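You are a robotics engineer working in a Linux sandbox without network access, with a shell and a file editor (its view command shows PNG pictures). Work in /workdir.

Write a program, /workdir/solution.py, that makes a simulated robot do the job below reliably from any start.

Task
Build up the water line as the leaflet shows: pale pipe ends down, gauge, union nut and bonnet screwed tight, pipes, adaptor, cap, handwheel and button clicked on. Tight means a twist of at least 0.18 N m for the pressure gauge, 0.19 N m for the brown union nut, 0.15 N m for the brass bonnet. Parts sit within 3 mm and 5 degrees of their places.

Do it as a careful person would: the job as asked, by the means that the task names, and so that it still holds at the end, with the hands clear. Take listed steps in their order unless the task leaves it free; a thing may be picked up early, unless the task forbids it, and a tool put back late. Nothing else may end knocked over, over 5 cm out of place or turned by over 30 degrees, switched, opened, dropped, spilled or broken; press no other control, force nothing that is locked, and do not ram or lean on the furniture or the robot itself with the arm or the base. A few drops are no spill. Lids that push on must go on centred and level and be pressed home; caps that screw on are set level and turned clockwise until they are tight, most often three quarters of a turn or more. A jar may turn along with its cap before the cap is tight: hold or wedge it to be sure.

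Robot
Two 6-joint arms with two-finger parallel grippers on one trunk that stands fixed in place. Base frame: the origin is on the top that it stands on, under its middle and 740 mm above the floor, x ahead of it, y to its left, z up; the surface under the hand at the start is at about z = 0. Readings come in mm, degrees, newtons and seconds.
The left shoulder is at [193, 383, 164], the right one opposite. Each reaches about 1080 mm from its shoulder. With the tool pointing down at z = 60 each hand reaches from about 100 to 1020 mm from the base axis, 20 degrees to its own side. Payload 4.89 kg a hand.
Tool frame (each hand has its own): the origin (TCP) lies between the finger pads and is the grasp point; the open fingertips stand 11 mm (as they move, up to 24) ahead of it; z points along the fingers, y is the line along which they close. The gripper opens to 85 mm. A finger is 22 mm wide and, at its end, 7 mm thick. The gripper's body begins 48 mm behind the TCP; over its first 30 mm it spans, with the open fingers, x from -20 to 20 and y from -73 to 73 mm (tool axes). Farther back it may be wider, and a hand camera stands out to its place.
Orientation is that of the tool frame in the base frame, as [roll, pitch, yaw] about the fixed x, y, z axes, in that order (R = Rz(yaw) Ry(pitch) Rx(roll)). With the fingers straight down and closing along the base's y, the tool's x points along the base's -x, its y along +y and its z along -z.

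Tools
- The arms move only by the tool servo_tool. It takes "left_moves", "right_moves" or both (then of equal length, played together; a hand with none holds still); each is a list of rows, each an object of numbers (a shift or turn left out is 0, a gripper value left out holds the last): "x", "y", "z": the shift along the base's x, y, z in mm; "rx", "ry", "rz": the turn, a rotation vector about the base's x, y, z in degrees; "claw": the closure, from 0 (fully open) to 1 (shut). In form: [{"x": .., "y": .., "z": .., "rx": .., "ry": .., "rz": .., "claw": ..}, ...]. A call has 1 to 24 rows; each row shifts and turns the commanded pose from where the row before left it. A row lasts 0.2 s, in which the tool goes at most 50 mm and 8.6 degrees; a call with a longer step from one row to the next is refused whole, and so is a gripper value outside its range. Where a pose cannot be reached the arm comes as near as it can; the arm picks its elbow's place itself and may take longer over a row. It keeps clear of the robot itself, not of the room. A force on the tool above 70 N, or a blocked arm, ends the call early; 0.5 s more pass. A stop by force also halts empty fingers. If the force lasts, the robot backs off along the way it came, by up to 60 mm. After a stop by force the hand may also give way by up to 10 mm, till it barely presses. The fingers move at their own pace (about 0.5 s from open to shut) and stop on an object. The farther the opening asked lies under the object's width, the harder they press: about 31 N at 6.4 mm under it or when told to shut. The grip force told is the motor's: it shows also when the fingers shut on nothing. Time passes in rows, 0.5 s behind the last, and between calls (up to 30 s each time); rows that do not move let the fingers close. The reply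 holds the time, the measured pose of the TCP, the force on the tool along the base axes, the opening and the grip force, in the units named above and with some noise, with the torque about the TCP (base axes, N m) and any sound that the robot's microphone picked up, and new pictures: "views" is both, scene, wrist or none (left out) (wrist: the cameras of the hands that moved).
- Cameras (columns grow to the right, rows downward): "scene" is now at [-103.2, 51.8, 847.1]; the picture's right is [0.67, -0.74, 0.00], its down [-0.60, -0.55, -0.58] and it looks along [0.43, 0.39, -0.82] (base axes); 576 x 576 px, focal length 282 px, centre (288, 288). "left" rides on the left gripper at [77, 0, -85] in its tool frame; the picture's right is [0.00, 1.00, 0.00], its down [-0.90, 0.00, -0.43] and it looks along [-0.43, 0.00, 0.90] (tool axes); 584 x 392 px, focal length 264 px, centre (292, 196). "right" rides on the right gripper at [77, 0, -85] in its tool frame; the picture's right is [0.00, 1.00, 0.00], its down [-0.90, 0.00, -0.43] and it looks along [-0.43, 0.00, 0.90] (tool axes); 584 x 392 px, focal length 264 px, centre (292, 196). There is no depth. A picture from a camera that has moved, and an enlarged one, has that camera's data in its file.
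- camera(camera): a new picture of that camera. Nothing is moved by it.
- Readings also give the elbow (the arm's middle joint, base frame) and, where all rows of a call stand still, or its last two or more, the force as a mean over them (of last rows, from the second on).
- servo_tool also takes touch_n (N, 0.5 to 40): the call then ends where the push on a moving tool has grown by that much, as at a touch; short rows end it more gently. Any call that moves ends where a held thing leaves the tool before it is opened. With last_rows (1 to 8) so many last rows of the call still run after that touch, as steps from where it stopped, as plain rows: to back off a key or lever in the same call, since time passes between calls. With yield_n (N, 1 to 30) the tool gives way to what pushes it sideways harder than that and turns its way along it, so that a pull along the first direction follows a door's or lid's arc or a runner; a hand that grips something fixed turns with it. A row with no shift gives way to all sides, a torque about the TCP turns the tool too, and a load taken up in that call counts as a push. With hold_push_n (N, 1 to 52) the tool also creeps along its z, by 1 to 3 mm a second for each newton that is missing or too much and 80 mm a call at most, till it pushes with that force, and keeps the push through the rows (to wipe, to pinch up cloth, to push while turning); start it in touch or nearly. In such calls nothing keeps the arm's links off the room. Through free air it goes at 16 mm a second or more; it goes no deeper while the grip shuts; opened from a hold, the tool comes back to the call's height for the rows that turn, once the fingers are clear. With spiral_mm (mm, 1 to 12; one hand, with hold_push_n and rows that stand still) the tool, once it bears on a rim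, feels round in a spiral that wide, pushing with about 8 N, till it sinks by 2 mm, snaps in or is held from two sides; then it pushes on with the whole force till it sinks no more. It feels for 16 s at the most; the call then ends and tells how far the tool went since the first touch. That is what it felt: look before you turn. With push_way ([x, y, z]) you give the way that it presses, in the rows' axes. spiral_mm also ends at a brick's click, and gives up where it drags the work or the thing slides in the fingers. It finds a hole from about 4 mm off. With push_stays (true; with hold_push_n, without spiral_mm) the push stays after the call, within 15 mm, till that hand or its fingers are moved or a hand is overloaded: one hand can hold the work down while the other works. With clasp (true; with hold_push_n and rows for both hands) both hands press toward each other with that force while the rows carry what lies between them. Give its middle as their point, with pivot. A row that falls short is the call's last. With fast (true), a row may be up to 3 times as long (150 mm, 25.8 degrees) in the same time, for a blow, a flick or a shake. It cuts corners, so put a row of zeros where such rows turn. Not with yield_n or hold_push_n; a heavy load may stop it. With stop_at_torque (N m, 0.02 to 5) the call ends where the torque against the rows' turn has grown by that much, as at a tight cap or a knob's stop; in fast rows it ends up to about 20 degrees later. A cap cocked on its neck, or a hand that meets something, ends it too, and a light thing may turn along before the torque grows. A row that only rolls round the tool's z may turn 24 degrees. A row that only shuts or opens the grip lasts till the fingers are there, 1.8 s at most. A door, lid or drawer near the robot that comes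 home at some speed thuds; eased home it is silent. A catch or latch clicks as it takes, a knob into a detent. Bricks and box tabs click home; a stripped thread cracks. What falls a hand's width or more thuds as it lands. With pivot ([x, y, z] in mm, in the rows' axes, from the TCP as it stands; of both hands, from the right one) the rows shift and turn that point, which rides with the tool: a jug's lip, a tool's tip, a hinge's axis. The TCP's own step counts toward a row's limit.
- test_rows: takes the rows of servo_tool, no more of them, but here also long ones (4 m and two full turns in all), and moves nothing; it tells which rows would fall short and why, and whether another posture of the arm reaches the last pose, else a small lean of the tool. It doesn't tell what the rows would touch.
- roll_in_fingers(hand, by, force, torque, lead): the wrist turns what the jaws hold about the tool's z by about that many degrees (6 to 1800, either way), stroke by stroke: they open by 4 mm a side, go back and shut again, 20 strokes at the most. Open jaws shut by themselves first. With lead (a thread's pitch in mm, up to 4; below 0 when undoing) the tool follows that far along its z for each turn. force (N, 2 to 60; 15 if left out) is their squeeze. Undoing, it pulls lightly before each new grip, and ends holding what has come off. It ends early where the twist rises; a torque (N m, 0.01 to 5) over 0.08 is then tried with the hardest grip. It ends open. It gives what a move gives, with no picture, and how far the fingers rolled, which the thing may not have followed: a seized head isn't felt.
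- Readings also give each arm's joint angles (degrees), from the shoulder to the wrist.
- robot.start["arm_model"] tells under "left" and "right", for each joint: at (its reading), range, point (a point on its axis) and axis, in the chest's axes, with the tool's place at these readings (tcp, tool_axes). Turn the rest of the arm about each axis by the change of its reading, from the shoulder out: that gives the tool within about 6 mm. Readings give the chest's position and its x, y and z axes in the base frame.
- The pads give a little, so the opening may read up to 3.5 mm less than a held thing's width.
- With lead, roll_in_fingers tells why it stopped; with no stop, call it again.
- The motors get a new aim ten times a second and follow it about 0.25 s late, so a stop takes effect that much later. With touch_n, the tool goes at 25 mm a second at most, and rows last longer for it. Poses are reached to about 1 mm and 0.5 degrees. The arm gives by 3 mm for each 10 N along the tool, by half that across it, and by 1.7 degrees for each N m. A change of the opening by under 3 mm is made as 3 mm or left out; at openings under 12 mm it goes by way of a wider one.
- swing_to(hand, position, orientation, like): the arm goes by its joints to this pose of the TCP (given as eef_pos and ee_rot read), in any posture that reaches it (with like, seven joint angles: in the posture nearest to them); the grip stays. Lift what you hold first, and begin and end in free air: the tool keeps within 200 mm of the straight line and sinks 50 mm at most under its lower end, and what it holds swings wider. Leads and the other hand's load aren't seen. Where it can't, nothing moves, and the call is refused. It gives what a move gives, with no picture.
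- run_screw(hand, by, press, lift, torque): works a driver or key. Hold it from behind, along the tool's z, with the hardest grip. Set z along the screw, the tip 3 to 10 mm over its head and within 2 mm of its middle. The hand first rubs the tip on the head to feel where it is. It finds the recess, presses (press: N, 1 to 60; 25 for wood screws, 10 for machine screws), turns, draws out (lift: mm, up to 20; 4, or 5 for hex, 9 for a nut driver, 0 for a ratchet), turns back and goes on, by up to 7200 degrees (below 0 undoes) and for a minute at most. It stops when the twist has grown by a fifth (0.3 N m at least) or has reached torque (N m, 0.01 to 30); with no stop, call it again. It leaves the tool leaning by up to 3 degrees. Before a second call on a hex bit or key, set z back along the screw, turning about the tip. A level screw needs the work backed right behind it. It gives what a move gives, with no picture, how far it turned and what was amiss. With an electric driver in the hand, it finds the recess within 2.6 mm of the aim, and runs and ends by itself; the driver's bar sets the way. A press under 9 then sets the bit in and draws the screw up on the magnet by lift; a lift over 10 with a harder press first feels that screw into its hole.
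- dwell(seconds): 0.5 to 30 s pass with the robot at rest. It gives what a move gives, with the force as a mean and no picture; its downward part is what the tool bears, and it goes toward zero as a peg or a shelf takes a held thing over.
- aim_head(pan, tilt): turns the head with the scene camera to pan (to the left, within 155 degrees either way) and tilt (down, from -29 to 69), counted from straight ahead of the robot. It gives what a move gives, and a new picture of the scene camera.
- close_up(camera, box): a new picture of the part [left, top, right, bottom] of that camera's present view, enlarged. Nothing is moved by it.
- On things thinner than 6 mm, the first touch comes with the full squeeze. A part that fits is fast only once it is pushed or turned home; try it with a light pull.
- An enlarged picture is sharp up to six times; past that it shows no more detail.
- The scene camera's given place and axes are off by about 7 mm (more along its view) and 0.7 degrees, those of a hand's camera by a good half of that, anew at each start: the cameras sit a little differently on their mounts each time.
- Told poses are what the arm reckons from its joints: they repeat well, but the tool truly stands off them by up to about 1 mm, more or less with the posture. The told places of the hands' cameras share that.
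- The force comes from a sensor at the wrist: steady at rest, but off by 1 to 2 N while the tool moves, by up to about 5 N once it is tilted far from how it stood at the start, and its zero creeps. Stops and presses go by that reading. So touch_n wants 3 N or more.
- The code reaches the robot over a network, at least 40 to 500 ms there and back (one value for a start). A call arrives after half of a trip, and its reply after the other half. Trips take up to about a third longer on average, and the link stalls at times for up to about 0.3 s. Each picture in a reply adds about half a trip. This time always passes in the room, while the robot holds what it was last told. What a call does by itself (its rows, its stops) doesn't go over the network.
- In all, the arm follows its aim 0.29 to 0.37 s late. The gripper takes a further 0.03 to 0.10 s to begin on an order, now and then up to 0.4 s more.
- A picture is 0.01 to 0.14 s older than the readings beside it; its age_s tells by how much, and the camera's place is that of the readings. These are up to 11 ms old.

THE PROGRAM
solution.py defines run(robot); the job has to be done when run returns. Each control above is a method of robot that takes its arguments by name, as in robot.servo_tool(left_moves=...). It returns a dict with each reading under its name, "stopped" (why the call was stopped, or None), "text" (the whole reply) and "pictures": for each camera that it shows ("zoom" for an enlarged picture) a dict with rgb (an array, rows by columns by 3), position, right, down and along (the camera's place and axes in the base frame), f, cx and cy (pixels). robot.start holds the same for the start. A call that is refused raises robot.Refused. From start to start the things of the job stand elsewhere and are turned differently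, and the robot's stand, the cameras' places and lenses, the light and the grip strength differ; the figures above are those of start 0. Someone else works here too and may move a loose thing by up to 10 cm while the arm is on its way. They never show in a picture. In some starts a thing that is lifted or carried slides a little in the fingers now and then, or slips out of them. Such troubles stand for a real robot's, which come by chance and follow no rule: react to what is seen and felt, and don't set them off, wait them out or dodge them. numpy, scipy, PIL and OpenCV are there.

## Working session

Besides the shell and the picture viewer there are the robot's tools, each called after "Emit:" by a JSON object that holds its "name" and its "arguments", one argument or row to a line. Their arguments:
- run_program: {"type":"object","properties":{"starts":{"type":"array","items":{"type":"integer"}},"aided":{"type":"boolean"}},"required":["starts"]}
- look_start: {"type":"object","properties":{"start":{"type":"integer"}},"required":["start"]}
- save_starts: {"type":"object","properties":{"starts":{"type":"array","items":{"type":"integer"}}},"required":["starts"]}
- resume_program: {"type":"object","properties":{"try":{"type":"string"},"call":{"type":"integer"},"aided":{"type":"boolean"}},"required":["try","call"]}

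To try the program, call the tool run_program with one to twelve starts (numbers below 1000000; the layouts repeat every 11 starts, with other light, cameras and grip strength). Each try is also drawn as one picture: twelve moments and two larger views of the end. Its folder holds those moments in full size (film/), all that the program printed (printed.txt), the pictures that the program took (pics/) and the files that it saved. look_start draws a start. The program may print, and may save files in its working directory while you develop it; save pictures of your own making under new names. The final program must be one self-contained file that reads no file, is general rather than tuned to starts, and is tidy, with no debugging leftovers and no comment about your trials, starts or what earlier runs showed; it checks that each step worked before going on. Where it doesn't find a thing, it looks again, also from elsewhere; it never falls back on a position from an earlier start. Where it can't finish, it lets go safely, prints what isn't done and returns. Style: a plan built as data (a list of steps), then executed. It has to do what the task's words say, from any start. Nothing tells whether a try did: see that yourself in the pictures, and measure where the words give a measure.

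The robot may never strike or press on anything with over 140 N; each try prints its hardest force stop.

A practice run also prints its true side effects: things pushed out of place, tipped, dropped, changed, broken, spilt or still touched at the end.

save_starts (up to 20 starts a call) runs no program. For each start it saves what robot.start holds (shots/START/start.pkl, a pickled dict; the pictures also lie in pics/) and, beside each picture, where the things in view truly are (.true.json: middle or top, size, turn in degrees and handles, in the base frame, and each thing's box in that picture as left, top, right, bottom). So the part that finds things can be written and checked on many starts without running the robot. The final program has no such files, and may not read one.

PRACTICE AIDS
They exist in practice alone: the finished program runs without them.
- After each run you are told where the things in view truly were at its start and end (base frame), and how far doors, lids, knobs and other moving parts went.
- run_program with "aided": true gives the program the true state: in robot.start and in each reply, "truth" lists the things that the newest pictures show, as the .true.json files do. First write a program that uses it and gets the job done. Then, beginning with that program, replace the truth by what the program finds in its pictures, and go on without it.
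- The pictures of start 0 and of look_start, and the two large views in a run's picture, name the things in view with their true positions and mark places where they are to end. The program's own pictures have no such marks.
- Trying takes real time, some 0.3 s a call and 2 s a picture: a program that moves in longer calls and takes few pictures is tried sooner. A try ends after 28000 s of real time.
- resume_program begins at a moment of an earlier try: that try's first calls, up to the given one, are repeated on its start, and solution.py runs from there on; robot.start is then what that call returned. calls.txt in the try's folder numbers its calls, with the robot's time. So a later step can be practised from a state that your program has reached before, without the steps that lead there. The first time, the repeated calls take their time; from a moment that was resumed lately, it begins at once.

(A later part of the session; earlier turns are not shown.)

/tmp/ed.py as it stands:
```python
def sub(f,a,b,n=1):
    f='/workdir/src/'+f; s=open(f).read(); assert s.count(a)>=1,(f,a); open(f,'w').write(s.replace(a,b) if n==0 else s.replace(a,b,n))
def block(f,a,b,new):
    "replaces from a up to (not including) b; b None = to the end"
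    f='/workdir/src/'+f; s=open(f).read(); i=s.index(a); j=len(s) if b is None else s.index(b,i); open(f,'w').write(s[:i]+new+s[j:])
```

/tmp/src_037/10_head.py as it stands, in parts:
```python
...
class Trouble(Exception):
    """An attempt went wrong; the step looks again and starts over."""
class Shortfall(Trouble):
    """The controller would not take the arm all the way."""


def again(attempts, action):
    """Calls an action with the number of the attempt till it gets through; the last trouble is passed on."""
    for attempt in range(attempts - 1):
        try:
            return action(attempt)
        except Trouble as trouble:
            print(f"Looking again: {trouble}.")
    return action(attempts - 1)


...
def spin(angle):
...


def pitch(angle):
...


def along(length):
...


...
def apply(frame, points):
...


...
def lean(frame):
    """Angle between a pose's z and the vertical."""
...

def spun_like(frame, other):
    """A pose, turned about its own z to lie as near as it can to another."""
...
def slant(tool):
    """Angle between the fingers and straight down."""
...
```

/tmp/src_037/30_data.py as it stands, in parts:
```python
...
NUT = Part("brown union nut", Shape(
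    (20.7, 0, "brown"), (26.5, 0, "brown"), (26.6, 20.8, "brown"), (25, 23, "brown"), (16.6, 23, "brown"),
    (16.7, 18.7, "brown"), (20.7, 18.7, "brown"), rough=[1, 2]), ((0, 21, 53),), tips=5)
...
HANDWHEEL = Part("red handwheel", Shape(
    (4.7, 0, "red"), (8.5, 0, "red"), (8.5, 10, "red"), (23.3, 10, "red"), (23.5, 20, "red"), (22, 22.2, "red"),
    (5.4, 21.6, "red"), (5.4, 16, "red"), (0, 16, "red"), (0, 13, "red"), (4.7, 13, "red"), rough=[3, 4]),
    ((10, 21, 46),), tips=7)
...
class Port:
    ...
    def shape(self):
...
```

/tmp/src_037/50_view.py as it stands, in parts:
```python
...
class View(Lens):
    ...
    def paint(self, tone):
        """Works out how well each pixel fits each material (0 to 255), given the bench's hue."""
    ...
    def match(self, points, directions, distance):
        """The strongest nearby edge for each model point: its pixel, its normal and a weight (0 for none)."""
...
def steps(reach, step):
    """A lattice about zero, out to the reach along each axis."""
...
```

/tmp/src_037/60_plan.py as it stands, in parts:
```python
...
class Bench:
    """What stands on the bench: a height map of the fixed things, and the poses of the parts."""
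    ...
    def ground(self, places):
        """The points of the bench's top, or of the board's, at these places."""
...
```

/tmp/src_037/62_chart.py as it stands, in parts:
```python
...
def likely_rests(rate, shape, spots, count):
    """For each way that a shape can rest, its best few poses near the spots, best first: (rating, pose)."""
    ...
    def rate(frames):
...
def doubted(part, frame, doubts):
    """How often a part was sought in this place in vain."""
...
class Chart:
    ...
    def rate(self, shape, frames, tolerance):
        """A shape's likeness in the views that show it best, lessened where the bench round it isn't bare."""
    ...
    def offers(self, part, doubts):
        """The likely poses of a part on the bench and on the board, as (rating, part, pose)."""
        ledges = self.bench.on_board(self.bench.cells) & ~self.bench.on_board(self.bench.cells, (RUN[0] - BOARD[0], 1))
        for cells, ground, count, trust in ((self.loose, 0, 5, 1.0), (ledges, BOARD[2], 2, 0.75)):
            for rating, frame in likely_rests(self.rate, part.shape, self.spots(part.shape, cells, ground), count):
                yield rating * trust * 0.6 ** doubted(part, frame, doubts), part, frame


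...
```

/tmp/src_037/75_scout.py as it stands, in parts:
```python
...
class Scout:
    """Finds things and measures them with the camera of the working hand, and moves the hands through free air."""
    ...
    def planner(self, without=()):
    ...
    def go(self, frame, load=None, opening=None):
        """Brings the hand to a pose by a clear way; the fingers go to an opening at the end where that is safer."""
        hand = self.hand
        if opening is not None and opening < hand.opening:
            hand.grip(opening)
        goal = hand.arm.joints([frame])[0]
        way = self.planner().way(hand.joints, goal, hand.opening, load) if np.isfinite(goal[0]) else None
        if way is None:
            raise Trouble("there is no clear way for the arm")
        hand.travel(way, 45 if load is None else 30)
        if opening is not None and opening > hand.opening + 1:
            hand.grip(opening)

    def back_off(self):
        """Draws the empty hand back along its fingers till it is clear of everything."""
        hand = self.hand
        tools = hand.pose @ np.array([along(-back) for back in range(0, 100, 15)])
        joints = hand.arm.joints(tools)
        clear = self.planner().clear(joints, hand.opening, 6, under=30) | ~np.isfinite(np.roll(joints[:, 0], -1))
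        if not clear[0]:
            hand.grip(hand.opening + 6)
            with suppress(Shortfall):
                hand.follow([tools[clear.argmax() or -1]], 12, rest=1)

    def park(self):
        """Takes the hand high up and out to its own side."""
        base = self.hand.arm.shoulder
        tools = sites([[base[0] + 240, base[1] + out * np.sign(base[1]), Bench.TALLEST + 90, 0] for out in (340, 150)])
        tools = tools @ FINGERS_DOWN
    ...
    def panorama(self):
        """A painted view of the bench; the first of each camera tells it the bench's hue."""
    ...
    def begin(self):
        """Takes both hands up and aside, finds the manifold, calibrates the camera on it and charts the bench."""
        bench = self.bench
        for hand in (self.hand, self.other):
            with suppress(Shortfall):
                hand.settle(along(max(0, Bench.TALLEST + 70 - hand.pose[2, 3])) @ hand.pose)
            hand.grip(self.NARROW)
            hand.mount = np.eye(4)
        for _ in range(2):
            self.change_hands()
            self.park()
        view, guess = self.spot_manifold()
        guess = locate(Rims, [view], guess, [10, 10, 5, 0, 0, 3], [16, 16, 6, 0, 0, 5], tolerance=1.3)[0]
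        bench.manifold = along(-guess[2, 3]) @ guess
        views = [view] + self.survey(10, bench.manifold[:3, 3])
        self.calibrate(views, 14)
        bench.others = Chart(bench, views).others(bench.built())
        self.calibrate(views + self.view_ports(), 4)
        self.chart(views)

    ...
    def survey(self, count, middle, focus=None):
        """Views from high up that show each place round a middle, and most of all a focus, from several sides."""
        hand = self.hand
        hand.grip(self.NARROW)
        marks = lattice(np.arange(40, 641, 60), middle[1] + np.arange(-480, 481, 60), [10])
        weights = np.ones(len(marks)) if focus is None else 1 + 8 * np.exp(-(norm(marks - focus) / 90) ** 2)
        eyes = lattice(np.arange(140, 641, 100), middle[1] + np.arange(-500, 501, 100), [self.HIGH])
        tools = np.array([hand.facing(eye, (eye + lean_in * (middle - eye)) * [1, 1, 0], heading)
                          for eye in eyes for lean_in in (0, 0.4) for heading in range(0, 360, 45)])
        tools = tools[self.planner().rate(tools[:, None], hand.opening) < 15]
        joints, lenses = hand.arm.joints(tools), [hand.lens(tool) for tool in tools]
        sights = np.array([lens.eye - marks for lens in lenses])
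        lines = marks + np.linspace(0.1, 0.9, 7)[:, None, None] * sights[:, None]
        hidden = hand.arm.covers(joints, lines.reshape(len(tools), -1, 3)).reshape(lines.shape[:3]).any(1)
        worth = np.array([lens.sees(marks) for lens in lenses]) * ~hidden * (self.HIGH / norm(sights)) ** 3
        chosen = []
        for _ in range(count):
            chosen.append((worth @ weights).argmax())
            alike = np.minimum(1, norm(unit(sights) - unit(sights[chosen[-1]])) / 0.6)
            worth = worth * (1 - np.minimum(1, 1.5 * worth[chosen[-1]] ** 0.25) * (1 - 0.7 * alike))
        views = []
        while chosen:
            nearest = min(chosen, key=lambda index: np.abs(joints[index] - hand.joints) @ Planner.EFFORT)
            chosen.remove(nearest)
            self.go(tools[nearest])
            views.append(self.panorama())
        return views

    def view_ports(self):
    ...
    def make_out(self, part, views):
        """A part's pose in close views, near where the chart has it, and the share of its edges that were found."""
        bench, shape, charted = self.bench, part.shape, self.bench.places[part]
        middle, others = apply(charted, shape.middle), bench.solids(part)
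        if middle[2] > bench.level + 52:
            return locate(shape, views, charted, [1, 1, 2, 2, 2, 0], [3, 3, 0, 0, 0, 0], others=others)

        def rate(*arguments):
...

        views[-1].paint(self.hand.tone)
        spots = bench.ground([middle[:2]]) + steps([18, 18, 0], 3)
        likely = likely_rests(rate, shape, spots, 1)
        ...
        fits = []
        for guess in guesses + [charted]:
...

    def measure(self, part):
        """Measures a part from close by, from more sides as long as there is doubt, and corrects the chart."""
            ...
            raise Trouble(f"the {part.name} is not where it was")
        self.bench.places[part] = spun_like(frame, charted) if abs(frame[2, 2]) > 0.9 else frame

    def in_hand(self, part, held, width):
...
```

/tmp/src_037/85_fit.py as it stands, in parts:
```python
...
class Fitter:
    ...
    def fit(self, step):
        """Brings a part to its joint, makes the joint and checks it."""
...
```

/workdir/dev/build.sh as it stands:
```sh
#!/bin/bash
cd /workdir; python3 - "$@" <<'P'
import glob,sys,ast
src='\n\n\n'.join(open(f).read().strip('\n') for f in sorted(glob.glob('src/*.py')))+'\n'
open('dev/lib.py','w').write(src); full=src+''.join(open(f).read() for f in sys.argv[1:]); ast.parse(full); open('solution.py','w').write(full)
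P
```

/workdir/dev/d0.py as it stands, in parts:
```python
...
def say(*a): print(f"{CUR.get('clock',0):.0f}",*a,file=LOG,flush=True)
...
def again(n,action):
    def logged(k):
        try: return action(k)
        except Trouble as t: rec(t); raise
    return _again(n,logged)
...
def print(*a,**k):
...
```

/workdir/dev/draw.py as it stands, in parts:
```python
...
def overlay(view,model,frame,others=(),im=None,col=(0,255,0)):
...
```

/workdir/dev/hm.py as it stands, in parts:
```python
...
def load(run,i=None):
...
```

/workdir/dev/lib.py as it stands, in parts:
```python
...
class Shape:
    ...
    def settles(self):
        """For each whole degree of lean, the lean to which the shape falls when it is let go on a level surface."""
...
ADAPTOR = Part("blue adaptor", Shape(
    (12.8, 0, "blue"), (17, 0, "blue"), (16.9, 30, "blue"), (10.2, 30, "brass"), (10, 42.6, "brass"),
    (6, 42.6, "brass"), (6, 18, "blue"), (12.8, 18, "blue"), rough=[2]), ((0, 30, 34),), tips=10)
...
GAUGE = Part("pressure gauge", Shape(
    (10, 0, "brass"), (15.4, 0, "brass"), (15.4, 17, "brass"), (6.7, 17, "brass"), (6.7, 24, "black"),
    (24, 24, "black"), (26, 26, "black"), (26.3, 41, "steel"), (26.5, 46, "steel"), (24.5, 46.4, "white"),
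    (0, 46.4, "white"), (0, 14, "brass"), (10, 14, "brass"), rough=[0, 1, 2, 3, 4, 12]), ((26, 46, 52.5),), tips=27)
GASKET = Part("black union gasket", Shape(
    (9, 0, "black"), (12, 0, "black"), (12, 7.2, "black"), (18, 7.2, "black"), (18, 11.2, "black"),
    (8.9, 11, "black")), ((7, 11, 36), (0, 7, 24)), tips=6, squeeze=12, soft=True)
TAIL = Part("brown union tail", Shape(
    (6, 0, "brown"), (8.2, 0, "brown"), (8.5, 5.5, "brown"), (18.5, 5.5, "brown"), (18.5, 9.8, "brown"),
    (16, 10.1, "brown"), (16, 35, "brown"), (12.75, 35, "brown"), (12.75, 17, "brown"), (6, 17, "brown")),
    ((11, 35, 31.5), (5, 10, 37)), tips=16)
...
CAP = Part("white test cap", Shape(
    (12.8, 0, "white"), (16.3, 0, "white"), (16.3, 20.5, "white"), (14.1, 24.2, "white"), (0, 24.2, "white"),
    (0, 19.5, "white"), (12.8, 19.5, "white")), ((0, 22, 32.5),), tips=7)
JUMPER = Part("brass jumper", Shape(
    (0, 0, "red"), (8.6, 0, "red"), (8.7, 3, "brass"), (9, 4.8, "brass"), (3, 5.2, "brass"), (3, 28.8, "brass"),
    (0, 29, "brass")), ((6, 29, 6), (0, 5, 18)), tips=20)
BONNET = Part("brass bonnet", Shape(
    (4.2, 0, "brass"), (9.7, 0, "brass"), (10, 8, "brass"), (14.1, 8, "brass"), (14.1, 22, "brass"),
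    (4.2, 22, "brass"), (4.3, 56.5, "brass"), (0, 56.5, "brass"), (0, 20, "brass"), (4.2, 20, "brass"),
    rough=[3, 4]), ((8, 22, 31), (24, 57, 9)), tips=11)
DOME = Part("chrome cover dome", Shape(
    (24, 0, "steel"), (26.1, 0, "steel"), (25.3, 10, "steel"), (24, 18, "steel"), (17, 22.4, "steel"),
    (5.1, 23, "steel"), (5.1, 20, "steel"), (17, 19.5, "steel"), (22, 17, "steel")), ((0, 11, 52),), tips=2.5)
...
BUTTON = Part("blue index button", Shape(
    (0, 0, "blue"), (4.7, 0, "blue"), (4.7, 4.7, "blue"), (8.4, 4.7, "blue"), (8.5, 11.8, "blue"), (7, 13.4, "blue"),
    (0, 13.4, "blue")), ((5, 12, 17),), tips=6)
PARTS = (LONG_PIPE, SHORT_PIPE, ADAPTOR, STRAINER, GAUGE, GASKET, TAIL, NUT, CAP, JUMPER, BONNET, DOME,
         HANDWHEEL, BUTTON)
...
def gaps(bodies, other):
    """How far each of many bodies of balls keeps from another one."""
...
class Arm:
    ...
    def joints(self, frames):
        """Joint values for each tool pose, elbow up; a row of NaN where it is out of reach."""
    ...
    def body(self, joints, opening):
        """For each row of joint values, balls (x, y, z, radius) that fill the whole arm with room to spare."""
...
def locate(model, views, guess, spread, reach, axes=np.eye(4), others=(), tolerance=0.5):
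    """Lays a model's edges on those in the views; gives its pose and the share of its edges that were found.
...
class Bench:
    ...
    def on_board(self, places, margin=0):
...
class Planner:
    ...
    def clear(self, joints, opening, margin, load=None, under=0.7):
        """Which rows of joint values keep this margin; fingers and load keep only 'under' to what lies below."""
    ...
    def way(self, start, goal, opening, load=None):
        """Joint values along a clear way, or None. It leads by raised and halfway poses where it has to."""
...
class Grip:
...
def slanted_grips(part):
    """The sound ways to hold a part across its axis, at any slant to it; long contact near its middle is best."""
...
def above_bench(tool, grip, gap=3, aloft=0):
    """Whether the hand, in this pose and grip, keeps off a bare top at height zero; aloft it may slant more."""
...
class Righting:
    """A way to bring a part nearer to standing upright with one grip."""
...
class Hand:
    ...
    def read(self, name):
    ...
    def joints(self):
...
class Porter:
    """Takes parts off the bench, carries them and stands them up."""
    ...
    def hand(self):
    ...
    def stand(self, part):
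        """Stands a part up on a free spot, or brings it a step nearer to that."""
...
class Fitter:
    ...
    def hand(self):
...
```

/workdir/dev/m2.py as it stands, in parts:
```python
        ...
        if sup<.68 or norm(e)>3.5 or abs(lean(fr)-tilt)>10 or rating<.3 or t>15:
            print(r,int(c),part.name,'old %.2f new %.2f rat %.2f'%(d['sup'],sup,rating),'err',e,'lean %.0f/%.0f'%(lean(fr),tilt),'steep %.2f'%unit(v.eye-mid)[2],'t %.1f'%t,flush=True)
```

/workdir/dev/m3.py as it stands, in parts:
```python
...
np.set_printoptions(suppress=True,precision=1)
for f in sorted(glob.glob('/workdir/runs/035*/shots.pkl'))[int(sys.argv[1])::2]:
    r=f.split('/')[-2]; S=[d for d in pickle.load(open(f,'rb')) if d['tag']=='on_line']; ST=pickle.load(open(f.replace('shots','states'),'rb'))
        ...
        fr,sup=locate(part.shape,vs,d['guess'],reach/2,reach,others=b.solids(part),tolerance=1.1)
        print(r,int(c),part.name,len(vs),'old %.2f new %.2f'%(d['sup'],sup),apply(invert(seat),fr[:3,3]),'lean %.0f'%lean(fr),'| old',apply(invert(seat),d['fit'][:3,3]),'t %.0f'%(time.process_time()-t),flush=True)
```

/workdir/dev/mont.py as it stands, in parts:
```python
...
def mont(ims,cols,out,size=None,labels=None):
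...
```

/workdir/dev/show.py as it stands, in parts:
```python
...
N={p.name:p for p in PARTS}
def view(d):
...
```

```bash
cd /workdir/dev; cat > q.py <<'E'
from ed import *
sub('30_data.py','''(4.7, 0, "red"), (8.5, 0, "red"), (8.5, 10, "red"), (23.3, 10, "red"), (23.5, 20, "red"), (22, 22.2, "red"),''','''(4.7, 0, "red"), (9.8, 0, "red"), (9.8, 10.3, "red"), (23.6, 10, "red"), (23.5, 20, "red"), (22, 22.2, "red"),''')
sub('10_head.py','"""The controller would not take the arm all the way."""','"""The arm can\'t be taken all the way."""')
sub('75_scout.py','raise Trouble("there is no clear way for the arm")','raise Shortfall("there is no clear way for the arm")')
sub('75_scout.py','''        tools = tools[self.planner().rate(tools[:, None], hand.opening) < 15]
''','''        tools = tools[self.planner().rate(tools[:, None], hand.opening) < 15]
        tools = tools[gaps(hand.arm.body(hand.arm.joints(tools), hand.opening), self.bench.idle) > 40]
''')
sub('75_scout.py','''            self.go(tools[nearest])
            views.append(self.panorama())
        return views
''','''            with suppress(Shortfall):
                self.go(tools[nearest])
                views.append(self.panorama())
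        if len(views) < 3:
            raise Trouble("the bench can't be looked over")
        return views
''')
sub('62_chart.py','''                yield rating * trust * 0.6 ** doubted(part, frame, doubts), part, frame
''','''                if self.bench.on_board(apply(frame, part.shape.middle)[:2], 5) == bool(ground):
                    yield rating * trust * 0.6 ** doubted(part, frame, doubts), part, frame
''')
E
python3 q.py; ./build.sh dev/d0.py; cat > m7.py <<'E'
"free-pose fit of the leaning nut"
from show import *
import time
np.set_printoptions(suppress=True,precision=2)
run='037_start41'; ST=pickle.load(open(f'/workdir/runs/{run}/states.pkl','rb'))
S=[d for d in pickle.load(open(f'/workdir/runs/{run}/shots.pkl','rb')) if d['tag']=='make_out' and d['part']=='brown union nut' and 1420<d['clock']<1475]
V={}
for d in S: V[d['told'].tobytes()]=d
vs=[view(dict(d,rgb=cv2.imdecode(d['rgb'],1))) for d in V.values()]; print(len(vs),[(round(d['sup'],2),round(lean(d['fit']))) for d in S])
G=S[-1]['fit']; sh=NUT.shape
for tol,reach in ((1.1,[8,8,12,30,30,0]),(1.4,[8,8,12,36,36,0])):
  for views in (vs[1:],vs[1:3]):
    t=time.time(); f,s=locate(sh,views,G,[6,6,8,20,20,0],reach,tolerance=tol); print(tol,len(views),apply(f,sh.middle),lean(f),s,time.time()-t)
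ims=[overlay(v,sh,f)[40:-40,130:-130] for v in vs[:4]]; mont(ims,4,'/tmp/a.png',labels=['']*4)
E
python3 m7.py; python3 -c "
from lib import *
print(HANDWHEEL.shape.rests, HANDWHEEL.shape.weight)"
```

```text
4 [(0.29, 0), (0.4, 90), (0.28, 180), (0.35, 0), (0.32, 0), (0.45, 90), (0.32, 180), (0.36, 0), (0.33, 0), (0.33, 0), (0.27, 180), (0.27, 180), (0.39, 90), (0.39, 90), (0.36, 0), (0.36, 0), (0.33, 0), (0.33, 0), (0.33, 0), (0.31, 180), (0.31, 180), (0.31, 180), (0.36, 90), (0.36, 90), (0.36, 90), (0.33, 0), (0.33, 0), (0.33, 0)]
1.1 3 [ 400.57 -319.65   21.22] 23.175631939802926 0.8819716611395838 3.501890182495117
1.1 2 [ 400.54 -319.7    21.31] 23.225398366551172 0.8878954607977992 2.2580296993255615
1.4 3 [ 400.57 -319.65   21.22] 23.175642763536295 0.8854386493819717 2.1903021335601807
1.4 2 [ 400.54 -319.71   21.31] 23.225168556633335 0.8915635029802843 1.4622445106506348
[  0  91 180] 14.769761755541236
```

```bash
cd /workdir/dev; cat > q.py <<'E'
from ed import *
block('75_scout.py','''        views[-1].paint(self.hand.tone)
''','''    def measure(self, part):''','''        def judge(frame, support):
            rating = rate(shape, frame[None], 1.5)[0]
            return support + rating + 0.06 * (abs(lean(frame) - lean(charted)) < 10), support * (rating > 0.15), frame

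        views[-1].paint(self.hand.tone)
        spots = bench.ground([middle[:2]]) + steps([18, 18, 0], 3)
        likely = likely_rests(rate, shape, spots, 1)
        guesses = [guess for rating, guess in likely if rating >= 0.6 * likely[0][0]]
        fits = []
        for guess in guesses + [charted]:
            reach = [5, 5, 0, 0, 0, np.degrees(5 / shape.reach) * (0 < round(lean(guess)) < 180)]
            fits.append(judge(*locate(shape, views, guess, reach, reach, others=others)))
        if len(views) > 1 and max(support for _, support, _ in fits) < 0.58:      # it may lean on something
            for guess in guesses:
                frame, support = locate(shape, views, guess, [6, 6, 6, 20, 20, 0], [10, 10, 10, 36, 36, 0], guess,
                                        others, tolerance=1.4)
                fits.append(judge(frame, support - 0.12))
        _, support, frame = max(fits, key=lambda fit: fit[0])
        return frame, support

''')
sub('75_scout.py','''        self.bench.places[part] = spun_like(frame, charted) if abs(frame[2, 2]) > 0.9 else frame
''','''        lying = spin(np.degrees(np.arctan2(frame[1, 2], frame[0, 2]))) @ pitch(lean(frame))
        self.bench.places[part] = spun_like(frame, charted if abs(frame[2, 2]) > 0.9 else lying)
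''')
E
python3 q.py; ./build.sh dev/d0.py; cat > m8.py <<'E'
"offline make_out on all multi-view looks of some runs"
from show import *
import glob,time,collections,re
np.set_printoptions(suppress=True,precision=1)
class H: pass
for f in sorted(glob.glob('/workdir/runs/'+sys.argv[1]+'*/shots.pkl')):
    r=f.split('/')[-2]; S=[d for d in pickle.load(open(f,'rb')) if d['tag']=='make_out']; ST=pickle.load(open(f.replace('shots','states'),'rb'))
    T={}
    for l in open(f.replace('shots.pkl','log.txt')):
        m=re.match(r'(\d+) +make_out (.*) sup ([\d.]+) d .* lean ([\d.]+) \| err \[(.*)\] foot (.*) tilt (.*)',l)
        if m: T[int(m[1])]=(np.array(m[5].split(),float),float(m[7]))
    G=collections.OrderedDict()
    for d in S: G.setdefault(d['clock'],[]).append(d)
    for c,ds in G.items():
        V={d['told'].tobytes():d for d in ds}; part=N[ds[0]['part']]; sh=part.shape
        if len(V)<2 and not(part is HANDWHEEL): continue
        vs=[view(dict(d,rgb=cv2.imdecode(d['rgb'],1))) for d in V.values()]
        s=Scout.__new__(Scout); s.hand=H(); s.hand.tone=ST[0]['tone']; b=s.bench=Bench([]); b.manifold=ST[0]['manifold']; b.level=ST[0]['level']
        for v in vs: v.paint(s.hand.tone)
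        b.places={part:ds[-1]['guess']}; t=time.process_time(); fr,sup=s.make_out(part,vs); t=time.process_time()-t
        e,tilt=T.get(int('%.0f'%c),(np.zeros(2),-1)); true=apply(ds[-1]['fit'],sh.middle)[:2]-e
        print(r[1:],int(c),part.name.split()[-1],len(vs),'old %.2f new %.2f'%(max(d['sup'] for d in ds),sup),'err',apply(fr,sh.middle)[:2]-true,'lean %.0f/%.0f'%(lean(fr),tilt),'t %.0f'%t,flush=True)
E
(python3 m8.py '037_start3[34]' > /tmp/o1.txt 2>&1 &); python3 m8.py '037_start[34][91]' > /tmp/o2.txt 2>&1; sleep 20; cat /tmp/o1.txt /tmp/o2.txt
```

```text
37_start33 2621 handwheel 1 old 0.80 new 0.87 err [1. 0.] lean 0/0 t 1
37_start33 2741 handwheel 1 old 0.57 new 0.54 err [ 2.3 -0. ] lean 0/14 t 0
37_start33 2744 handwheel 1 old 0.60 new 0.58 err [ 3. -0.] lean 0/14 t 0
37_start33 2751 handwheel 2 old 0.52 new 0.69 err [ 0.5 -0.1] lean 14/14 t 5
37_start33 2762 handwheel 3 old 0.49 new 0.71 err [ 0.6 -0.3] lean 13/14 t 5
37_start33 2880 handwheel 1 old 0.59 new 0.66 err [ 1.6 -0.1] lean 0/14 t 0
37_start33 2883 handwheel 1 old 0.57 new 0.53 err [ 3. -0.] lean 0/14 t 0
37_start33 2890 handwheel 2 old 0.53 new 0.70 err [ 0.5 -0.1] lean 14/14 t 5
37_start33 2901 handwheel 3 old 0.52 new 0.72 err [0.6 0. ] lean 13/14 t 7
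37_start33 2932 handwheel 1 old 0.71 new 0.76 err [-0.1 -0. ] lean 0/0 t 0
37_start34 2751 handwheel 1 old 0.70 new 0.74 err [-1. -1.] lean 0/0 t 0
37_start34 2881 handwheel 1 old 0.46 new 0.77 err [0.1 0.1] lean 180/180 t 0
37_start34 2888 handwheel 1 old 0.46 new 0.74 err [-0. -0.] lean 180/180 t 0
37_start34 2899 handwheel 2 old 0.38 new 0.74 err [-0. -0.] lean 180/180 t 0
37_start34 2905 handwheel 3 old 0.37 new 0.70 err [-0. -0.] lean 180/180 t 0
37_start34 3022 handwheel 1 old 0.43 new 0.77 err [-0.1  0.3] lean 180/180 t 0
37_start34 3027 handwheel 1 old 0.47 new 0.73 err [-0. -0.] lean 180/180 t 0
37_start34 3038 handwheel 2 old 0.37 new 0.73 err [-0. -0.] lean 180/180 t 0
37_start34 3044 handwheel 3 old 0.39 new 0.71 err [-0. -0.] lean 180/180 t 0
37_start39 2404 handwheel 1 old 0.73 new 0.78 err [1. 0.] lean 0/0 t 0
37_start39 2516 handwheel 1 old 0.68 new 0.72 err [-0. -0.] lean 0/0 t 0
37_start41 1458 nut 2 old 0.39 new 0.77 err [ 0.1 -0. ] lean 23/23 t 9
37_start41 1470 nut 3 old 0.36 new 0.77 err [0.7 0.1] lean 23/23 t 12
37_start41 1868 nut 2 old 0.42 new 0.42 err [-69.2 -94.7] lean 88/23 t 3
37_start41 1879 nut 3 old 0.39 new 0.35 err [-70.1 -94.5] lean 89/23 t 4
37_start41 2134 nut 2 old 0.51 new 0.49 err [-90.7 445.5] lean 90/23 t 7
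37_start41 2145 nut 3 old 0.47 new 0.40 err [-106.6  454.8] lean 90/23 t 12
37_start41 2731 handwheel 1 old 0.72 new 0.76 err [0. 0.] lean 0/0 t 0
37_start41 2869 handwheel 1 old 0.68 new 0.80 err [-0.9 -2.2] lean 91/90 t 0
37_start41 2875 handwheel 1 old 0.82 new 0.87 err [-0.2 -0.1] lean 89/90 t 0
37_start41 2912 handwheel 1 old 0.82 new 0.84 err [ 1. -0.] lean 0/0 t 0
```

```bash
cd /workdir/dev; cat > q.py <<'E'
from ed import *
sub('10_head.py','''def again(attempts, action):''','''SETBACKS = (Trouble, ValueError)      # a fit with too little to go on ends in the second


def again(attempts, action):''')
sub('10_head.py','        except Trouble as trouble:\n            print(f"Looking again','        except SETBACKS as trouble:\n            print(f"Looking again')
sub('85_fit.py','            except Trouble as trouble:\n                print(f"The hand may','            except SETBACKS as trouble:\n                print(f"The hand may')
sub('90_plan.py','    except Trouble as trouble:','    except SETBACKS as trouble:')
E
python3 q.py; sed -i 's/except Trouble as t: rec(t); raise/except SETBACKS as t: rec(t); raise/' d0.py
cat > d2.py <<'E'
# ---- flips each standing part before it is fetched (append after d1.py; even starts flip, odd starts slip)
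_rightings=rightings
@cache
def flips(part):
    shape,resting,found=part.shape,part.shape.resting(0),[]
    grips=[Grip(spin(turn)@g.frame,g.width,g.cost) for g in slanted_grips(part) for turn in (0,180)]
    grips=[g for g in grips if above_bench(resting@g.frame,g)]; grips.sort(key=lambda g:g.cost+.3*slant(resting@g.frame))
    for leaning in range(180,60,-5):
        for drop in (0,6,14,24,34,44):
            release=along(drop)@shape.resting(leaning); g=next((g for g in grips if above_bench(release@g.frame,g,aloft=drop)),None)
            if g and shape.settles[leaning]: found.append(Righting(-leaning+drop/5,release,drop,shape.settles[leaning],g)); break
    return sorted(found,key=lambda r:r.effort)
if int(os.getcwd().split('start')[-1])%2==0:
    FLIP={JUMPER,GASKET,TAIL,ADAPTOR,DOME,NUT,GAUGE,BUTTON,CAP,HANDWHEEL,BONNET}
    _fetch=Porter.fetch
    def fetch(s,part):
        global rightings
        ARM.clear()
        if part in FLIP and lean(s.bench.places[part])<20:
            FLIP.remove(part); [_rightings(part,r) for r in part.shape.rests]; fl=flips(part)
            rightings=lambda p,rest:_rightings(p,rest) if rest else fl
            try: s.stand(part)
            finally: rightings=_rightings
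            say('  SLIP flip',part.name); raise Trouble('the held thing left the tool')
        return _fetch(s,part)
    Porter.fetch=fetch
E
cd /workdir; dev/build.sh dev/d0.py dev/d1.py dev/d2.py; cd dev; cat > q.py <<'E'
from lib import *
src=open('d2.py').read().split('if int(os')[0]; exec(src)
for p in PARTS:
    f=flips(p); print(p.name,p.shape.rests,[(round(lean(r.release)),r.drop,int(r.rest)) for r in f[:3]],[len(rightings(p,r)) for r in p.shape.rests])
E
python3 q.py
```

```text
long brown pipe [  0  90 180] [(150, 44, 90), (145, 34, 90), (140, 24, 90)] [0, 2, 34]
short brown pipe [  0  90 180] [(145, 44, 90), (140, 34, 90), (135, 24, 90)] [0, 4, 29]
blue adaptor [  0  90 180] [(140, 44, 90), (135, 34, 90), (130, 24, 90)] [0, 7, 23]
orange strainer washer [  0  71 180] [(130, 44, 180), (125, 34, 180), (120, 24, 71)] [0, 4, 34]
pressure gauge [  0  68  88 180] [(145, 44, 180), (140, 34, 180), (135, 24, 180)] [0, 4, 13, 24]
black union gasket [  0 180] [(125, 44, 180), (120, 24, 180), (115, 14, 180)] [0, 20]
brown union tail [  0  95 180] [(140, 44, 95), (135, 34, 95), (130, 24, 95)] [0, 11, 19]
brown union nut [  0  90 180] [(135, 44, 180), (130, 24, 180), (125, 14, 180)] [0, 12, 16]
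white test cap [  0  90 121 180] [(135, 44, 180), (130, 34, 180), (125, 24, 121)] [0, 9, 25, 13]
brass jumper [  0 104 176] [(135, 44, 104), (130, 34, 104), (125, 24, 104)] [0, 30, 31]
brass bonnet [  0  90 180] [(145, 44, 90), (140, 34, 90), (135, 24, 90)] [0, 5, 33]
chrome cover dome [  0 180] [(130, 44, 180), (125, 34, 180), (120, 24, 180)] [0, 10]
red handwheel [  0  91 180] [(135, 44, 180), (130, 34, 180), (125, 24, 180)] [0, 15, 14]
blue index button [  0  52  89 180] [(125, 44, 180), (120, 34, 180), (115, 24, 180)] [0, 5, 19, 32]
```

Emit:
{"name": "run_program", "arguments": {
  "starts": [42,44,45,47],
  "aided": true
}}

```text
start 42: the program ran to its end; ended at 4881 s after 2459 calls; force stops 0; side effects: none; picture: runs/038_start42/film.png
truly, at the start (base frame, mm): orange strainer washer middle [315.0, 683.0, 8.0], turned 167.0 degrees; black union gasket middle [369.0, 626.0, 6.0], turned 176.0 degrees; brown union tail middle [161.0, 707.0, 18.0], turned -108.0 degrees; brass jumper middle [396.0, 385.0, 15.0], turned -40.0 degrees; chrome cover dome middle [436.0, 309.0, 12.0], turned -98.0 degrees; long brown pipe middle [102.0, 611.0, 13.0], turned -127.0 degrees; blue adaptor middle [423.0, 456.0, 17.0], turned 61.0 degrees; brass bonnet middle [276.0, 314.0, 14.0], turned -170.0 degrees; brown union nut middle [263.0, 501.0, 12.0], turned 28.0 degrees; pressure gauge middle [468.0, 585.0, 23.0], turned -36.0 degrees; short brown pipe middle [405.0, 745.0, 13.0], turned 19.0 degrees; red handwheel middle [433.0, 117.0, 11.0], turned 110.0 degrees; white test cap middle [225.0, 386.0, 13.0], turned 125.0 degrees; blue index button middle [133.0, 240.0, 7.0], turned -47.0 degrees; blue dimmer module middle [230.0, 890.0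, 21.0], turned -85.0 degrees; white switch module middle [230.0, 970.0, 15.0], turned -96.0 degrees
truly, at the end (base frame, mm): orange strainer washer middle [340.0, 520.0, 158.0], turned -7.0 degrees; black union gasket middle [340.0, 425.0, 69.0], turned -145.0 degrees; brown union tail middle [340.0, 425.0, 87.0], turned 2.0 degrees; chrome cover dome middle [339.0, 330.0, 76.0], turned -102.0 degrees; long brown pipe middle [340.0, 520.0, 95.0], turned 134.0 degrees; blue adaptor middle [340.0, 520.0, 140.0], turned 125.0 degrees; brown union nut middle [340.0, 425.0, 72.0], turned -148.0 degrees; pressure gauge middle [340.0, 520.0, 176.0], turned 122.0 degrees; short brown pipe middle [340.0, 425.0, 112.0], turned 120.0 degrees; red handwheel middle [340.0, 330.0, 115.0], turned 129.0 degrees; white test cap middle [340.0, 425.0, 133.0], turned 161.0 degrees; blue index button middle [340.0, 330.0, 129.0], turned -60.0 degrees; orange socket tester middle [300.0, 825.0, 35.0], turned -90.0 degrees; white dimmer knob middle [230.0, 820.0, 8.0], turned -90.0 degrees; blue dimmer module middle [230.0, 890.0, 21.0], turned -85.0 degrees; white cover plate middle [385.0, 935.0, 6.0], turned -95.0 degrees

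start 44: the program crashed; ended at 111 s after 80 calls; force stops 0; side effects: none; picture: runs/038_start44/film.png
truly, at the start (base frame, mm): orange strainer washer middle [411.0, 508.0, 8.0], turned 0.0 degrees; black union gasket middle [147.0, 696.0, 6.0], turned 123.0 degrees; brown union tail middle [179.0, 589.0, 18.0], turned -28.0 degrees; brass jumper middle [232.0, 317.0, 15.0], turned 106.0 degrees; chrome cover dome middle [61.0, 264.0, 12.0], turned 90.0 degrees; long brown pipe middle [256.0, 608.0, 13.0], turned -121.0 degrees; blue adaptor middle [367.0, 322.0, 17.0], turned -54.0 degrees; brass bonnet middle [367.0, 94.0, 13.0], turned -74.0 degrees; pressure gauge middle [344.0, 712.0, 23.0], turned -81.0 degrees; short brown pipe middle [162.0, 482.0, 13.0], turned -131.0 degrees; red handwheel middle [361.0, 197.0, 11.0], turned -62.0 degrees; white test cap middle [525.0, 608.0, 13.0], turned 73.0 degrees; red cement tile middle [390.0, -55.0, 8.0], turned -85.0 degrees; white cover plate middle [335.0, 885.0, 6.0], turned -95.0 degrees; orange socket tester middle [250.0, 775.0, 35.0], turned -90.0 degrees; blue cement tile middle [305.0, -55.0, 8.0], turned 94.0 degrees
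truly, at the end (base frame, mm): orange strainer washer middle [411.0, 508.0, 8.0], turned 0.0 degrees; black union gasket middle [147.0, 696.0, 6.0], turned 123.0 degrees; brown union tail middle [179.0, 589.0, 18.0], turned -28.0 degrees; brass jumper middle [232.0, 317.0, 15.0], turned 106.0 degrees; chrome cover dome middle [61.0, 264.0, 12.0], turned 90.0 degrees; long brown pipe middle [256.0, 608.0, 13.0], turned -121.0 degrees; blue adaptor middle [367.0, 322.0, 17.0], turned -54.0 degrees; brass bonnet middle [367.0, 94.0, 13.0], turned -74.0 degrees; pressure gauge middle [344.0, 712.0, 23.0], turned -81.0 degrees; short brown pipe middle [162.0, 482.0, 13.0], turned -131.0 degrees; red handwheel middle [361.0, 197.0, 11.0], turned -62.0 degrees; white test cap middle [525.0, 608.0, 13.0], turned 73.0 degrees; leaflet middle [563.0, 348.0, 133.0], turned -91.0 degrees; orange socket tester middle [250.0, 775.0, 35.0], turned -90.0 degrees
Traceback (most recent call last):
  File "solution.py", line 2367, in run
    try: _run(Log(robot))
         ~~~~^^^^^^^^^^^^
  File "solution.py", line 2391, in _run
    scout=Scout(robot); fitter=Fitter(scout); scout.begin(); fitter.make_room(PLAN); lost=[]
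                                              ~~~~~~~~~~~^^
  File "solution.py", line 1493, in begin
    self.calibrate(views + self.view_ports(), 4)
                           ~~~~~~~~~~~~~~~^^
  File "solution.py", line 1546, in view_ports
    if self.visit(middle, slope, distance, heading + np.array([0, 15, -15, 30, -30])):
       ~~~~~~~~~~^^^^^^^^^^^^^^^^^^^^^^^^^^^^^^^^^^^^^^^^^^^^^^^^^^^^^^^^^^^^^^^^^^^^
  File "solution.py", line 1465, in visit
    self.go(tools[costs.argmin()])
    ~~~~~~~^^^^^^^^^^^^^^^^^^^^^^^
  File "solution.py", line 1433, in go
    hand.travel(way, 45 if load is None else 30)
    ~~~~~~~~~~~^^^^^^^^^^^^^^^^^^^^^^^^^^^^^^^^^
  File "solution.py", line 1326, in travel
    self.follow(kept + [frames[-1]], step, rest=2)
    ~~~~~~~~~~~^^^^^^^^^^^^^^^^^^^^^^^^^^^^^^^^^^^
  File "solution.py", line 1316, in follow
    return any(self.servo(rows[first:first + 24], **options) for first in range(0, len(rows), 24))
  File "solution.py", line 1316, in <genexpr>
    return any(self.servo(rows[first:first + 24], **options) for first in range(0, len(rows), 24))
               ~~~~~~~~~~^^^^^^^^^^^^^^^^^^^^^^^^^^^^^^^^^^^
  File "solution.py", line 1304, in servo
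    raise Shortfall("the arm fell short of its way")
<run_path>.Shortfall: the arm fell short of its way

start 45: the program ran to its end; ended at 3226 s after 1758 calls; force stops 0; side effects: none; picture: runs/038_start45/film.png
truly, at the start (base frame, mm): orange strainer washer middle [276.0, 2.0, 8.0], turned -152.0 degrees; brown union tail middle [206.0, -276.0, 18.0], turned 173.0 degrees; brass jumper middle [516.0, -544.0, 15.0], turned -32.0 degrees; chrome cover dome middle [433.0, -477.0, 12.0], turned -3.0 degrees; long brown pipe middle [244.0, -218.0, 13.0], turned 174.0 degrees; blue adaptor middle [364.0, 103.0, 17.0], turned -6.0 degrees; brass bonnet middle [239.0, -348.0, 13.0], turned 88.0 degrees; brown union nut middle [289.0, -459.0, 12.0], turned -53.0 degrees; pressure gauge middle [281.0, -64.0, 23.0], turned -1.0 degrees; short brown pipe middle [123.0, -129.0, 13.0], turned 74.0 degrees; red handwheel middle [306.0, -564.0, 11.0], turned 5.0 degrees; white test cap middle [413.0, -150.0, 13.0], turned 119.0 degrees; blue index button middle [456.0, -418.0, 7.0], turned 9.0 degrees; leaflet middle [607.0, -266.0, 133.0], turned -90.0 degrees; orange socket tester middle [300.0, 125.0, 35.0], turned -90.0 degrees; white cover plate middle [385.0, 235.0, 6.0], turned -95.0 degrees
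truly, at the end (base frame, mm): brown union tail middle [340.0, -275.0, 87.0], turned 147.0 degrees; chrome cover dome middle [340.0, -370.0, 76.0], turned 27.0 degrees; long brown pipe middle [340.0, -180.0, 95.0], turned -46.0 degrees; blue adaptor middle [340.0, -180.0, 141.0], turned 164.0 degrees; brass bonnet middle [340.0, -370.0, 90.0], turned 159.0 degrees; brown union nut middle [340.0, -275.0, 72.0], turned -1.0 degrees; pressure gauge middle [339.0, -179.0, 177.0], turned -114.0 degrees; short brown pipe middle [340.0, -275.0, 112.0], turned -60.0 degrees; red handwheel middle [340.0, -370.0, 115.0], turned 46.0 degrees; white test cap middle [340.0, -275.0, 133.0], turned 28.0 degrees; green cross spacer middle [260.0, -745.0, 13.0], turned -78.0 degrees; green cross spacer middle [260.0, -805.0, 13.0], turned -90.0 degrees; red cement tile middle [355.0, -790.0, 8.0], turned 177.0 degrees; green cross spacer middle [260.0, -685.0, 13.0], turned -66.0 degrees; blue cement tile middle [355.0, -705.0, 8.0], turned 94.0 degrees; blue cement tile middle [440.0, -790.0, 8.0], turned 3.0 degrees

start 47: the program ran to its end; ended at 3553 s after 1863 calls; force stops 0; side effects: none; picture: runs/038_start47/film.png
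truly, at the start (base frame, mm): orange strainer washer middle [455.0, 592.0, 8.0], turned 113.0 degrees; black union gasket middle [148.0, 701.0, 6.0], turned -169.0 degrees; brown union tail middle [259.0, 472.0, 18.0], turned -50.0 degrees; brass jumper middle [429.0, 325.0, 15.0], turned 18.0 degrees; chrome cover dome middle [363.0, 152.0, 12.0], turned 156.0 degrees; long brown pipe middle [162.0, 565.0, 13.0], turned -80.0 degrees; blue adaptor middle [280.0, 622.0, 17.0], turned 104.0 degrees; brass bonnet middle [241.0, 331.0, 13.0], turned 24.0 degrees; brown union nut middle [420.0, 430.0, 12.0], turned -82.0 degrees; pressure gauge middle [335.0, 703.0, 23.0], turned 38.0 degrees; short brown pipe middle [516.0, 672.0, 13.0], turned 165.0 degrees; red handwheel middle [388.0, 244.0, 11.0], turned 34.0 degrees; white test cap middle [396.0, 795.0, 13.0], turned -67.0 degrees; blue cement tile middle [355.0, -5.0, 8.0], turned 94.0 degrees; red cement tile middle [440.0, -5.0, 8.0], turned -85.0 degrees; orange socket tester middle [300.0, 825.0, 35.0], turned -90.0 degrees
truly, at the end (base frame, mm): orange strainer washer middle [340.0, 520.0, 158.0], turned -69.0 degrees; black union gasket middle [340.0, 425.0, 69.0], turned 145.0 degrees; brown union tail middle [341.0, 425.0, 87.0], turned -69.0 degrees; chrome cover dome middle [340.0, 329.0, 76.0], turned -20.0 degrees; long brown pipe middle [340.0, 520.0, 95.0], turned -107.0 degrees; blue adaptor middle [340.0, 520.0, 140.0], turned 85.0 degrees; brass bonnet middle [340.0, 330.0, 90.0], turned 6.0 degrees; brown union nut middle [340.0, 425.0, 72.0], turned -113.0 degrees; pressure gauge middle [340.0, 520.0, 176.0], turned 141.0 degrees; short brown pipe middle [341.0, 425.0, 112.0], turned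 21.0 degrees; red handwheel middle [340.0, 330.0, 115.0], turned -145.0 degrees; white test cap middle [341.0, 425.0, 133.0], turned -103.0 degrees; blue index button middle [340.0, 330.0, 129.0], turned -175.0 degrees; orange socket tester middle [300.0, 825.0, 35.0], turned -90.0 degrees; white dimmer knob middle [230.0, 820.0, 8.0], turned -90.0 degrees; blue dimmer module middle [230.0, 890.0, 21.0], turned -85.0 degrees
```

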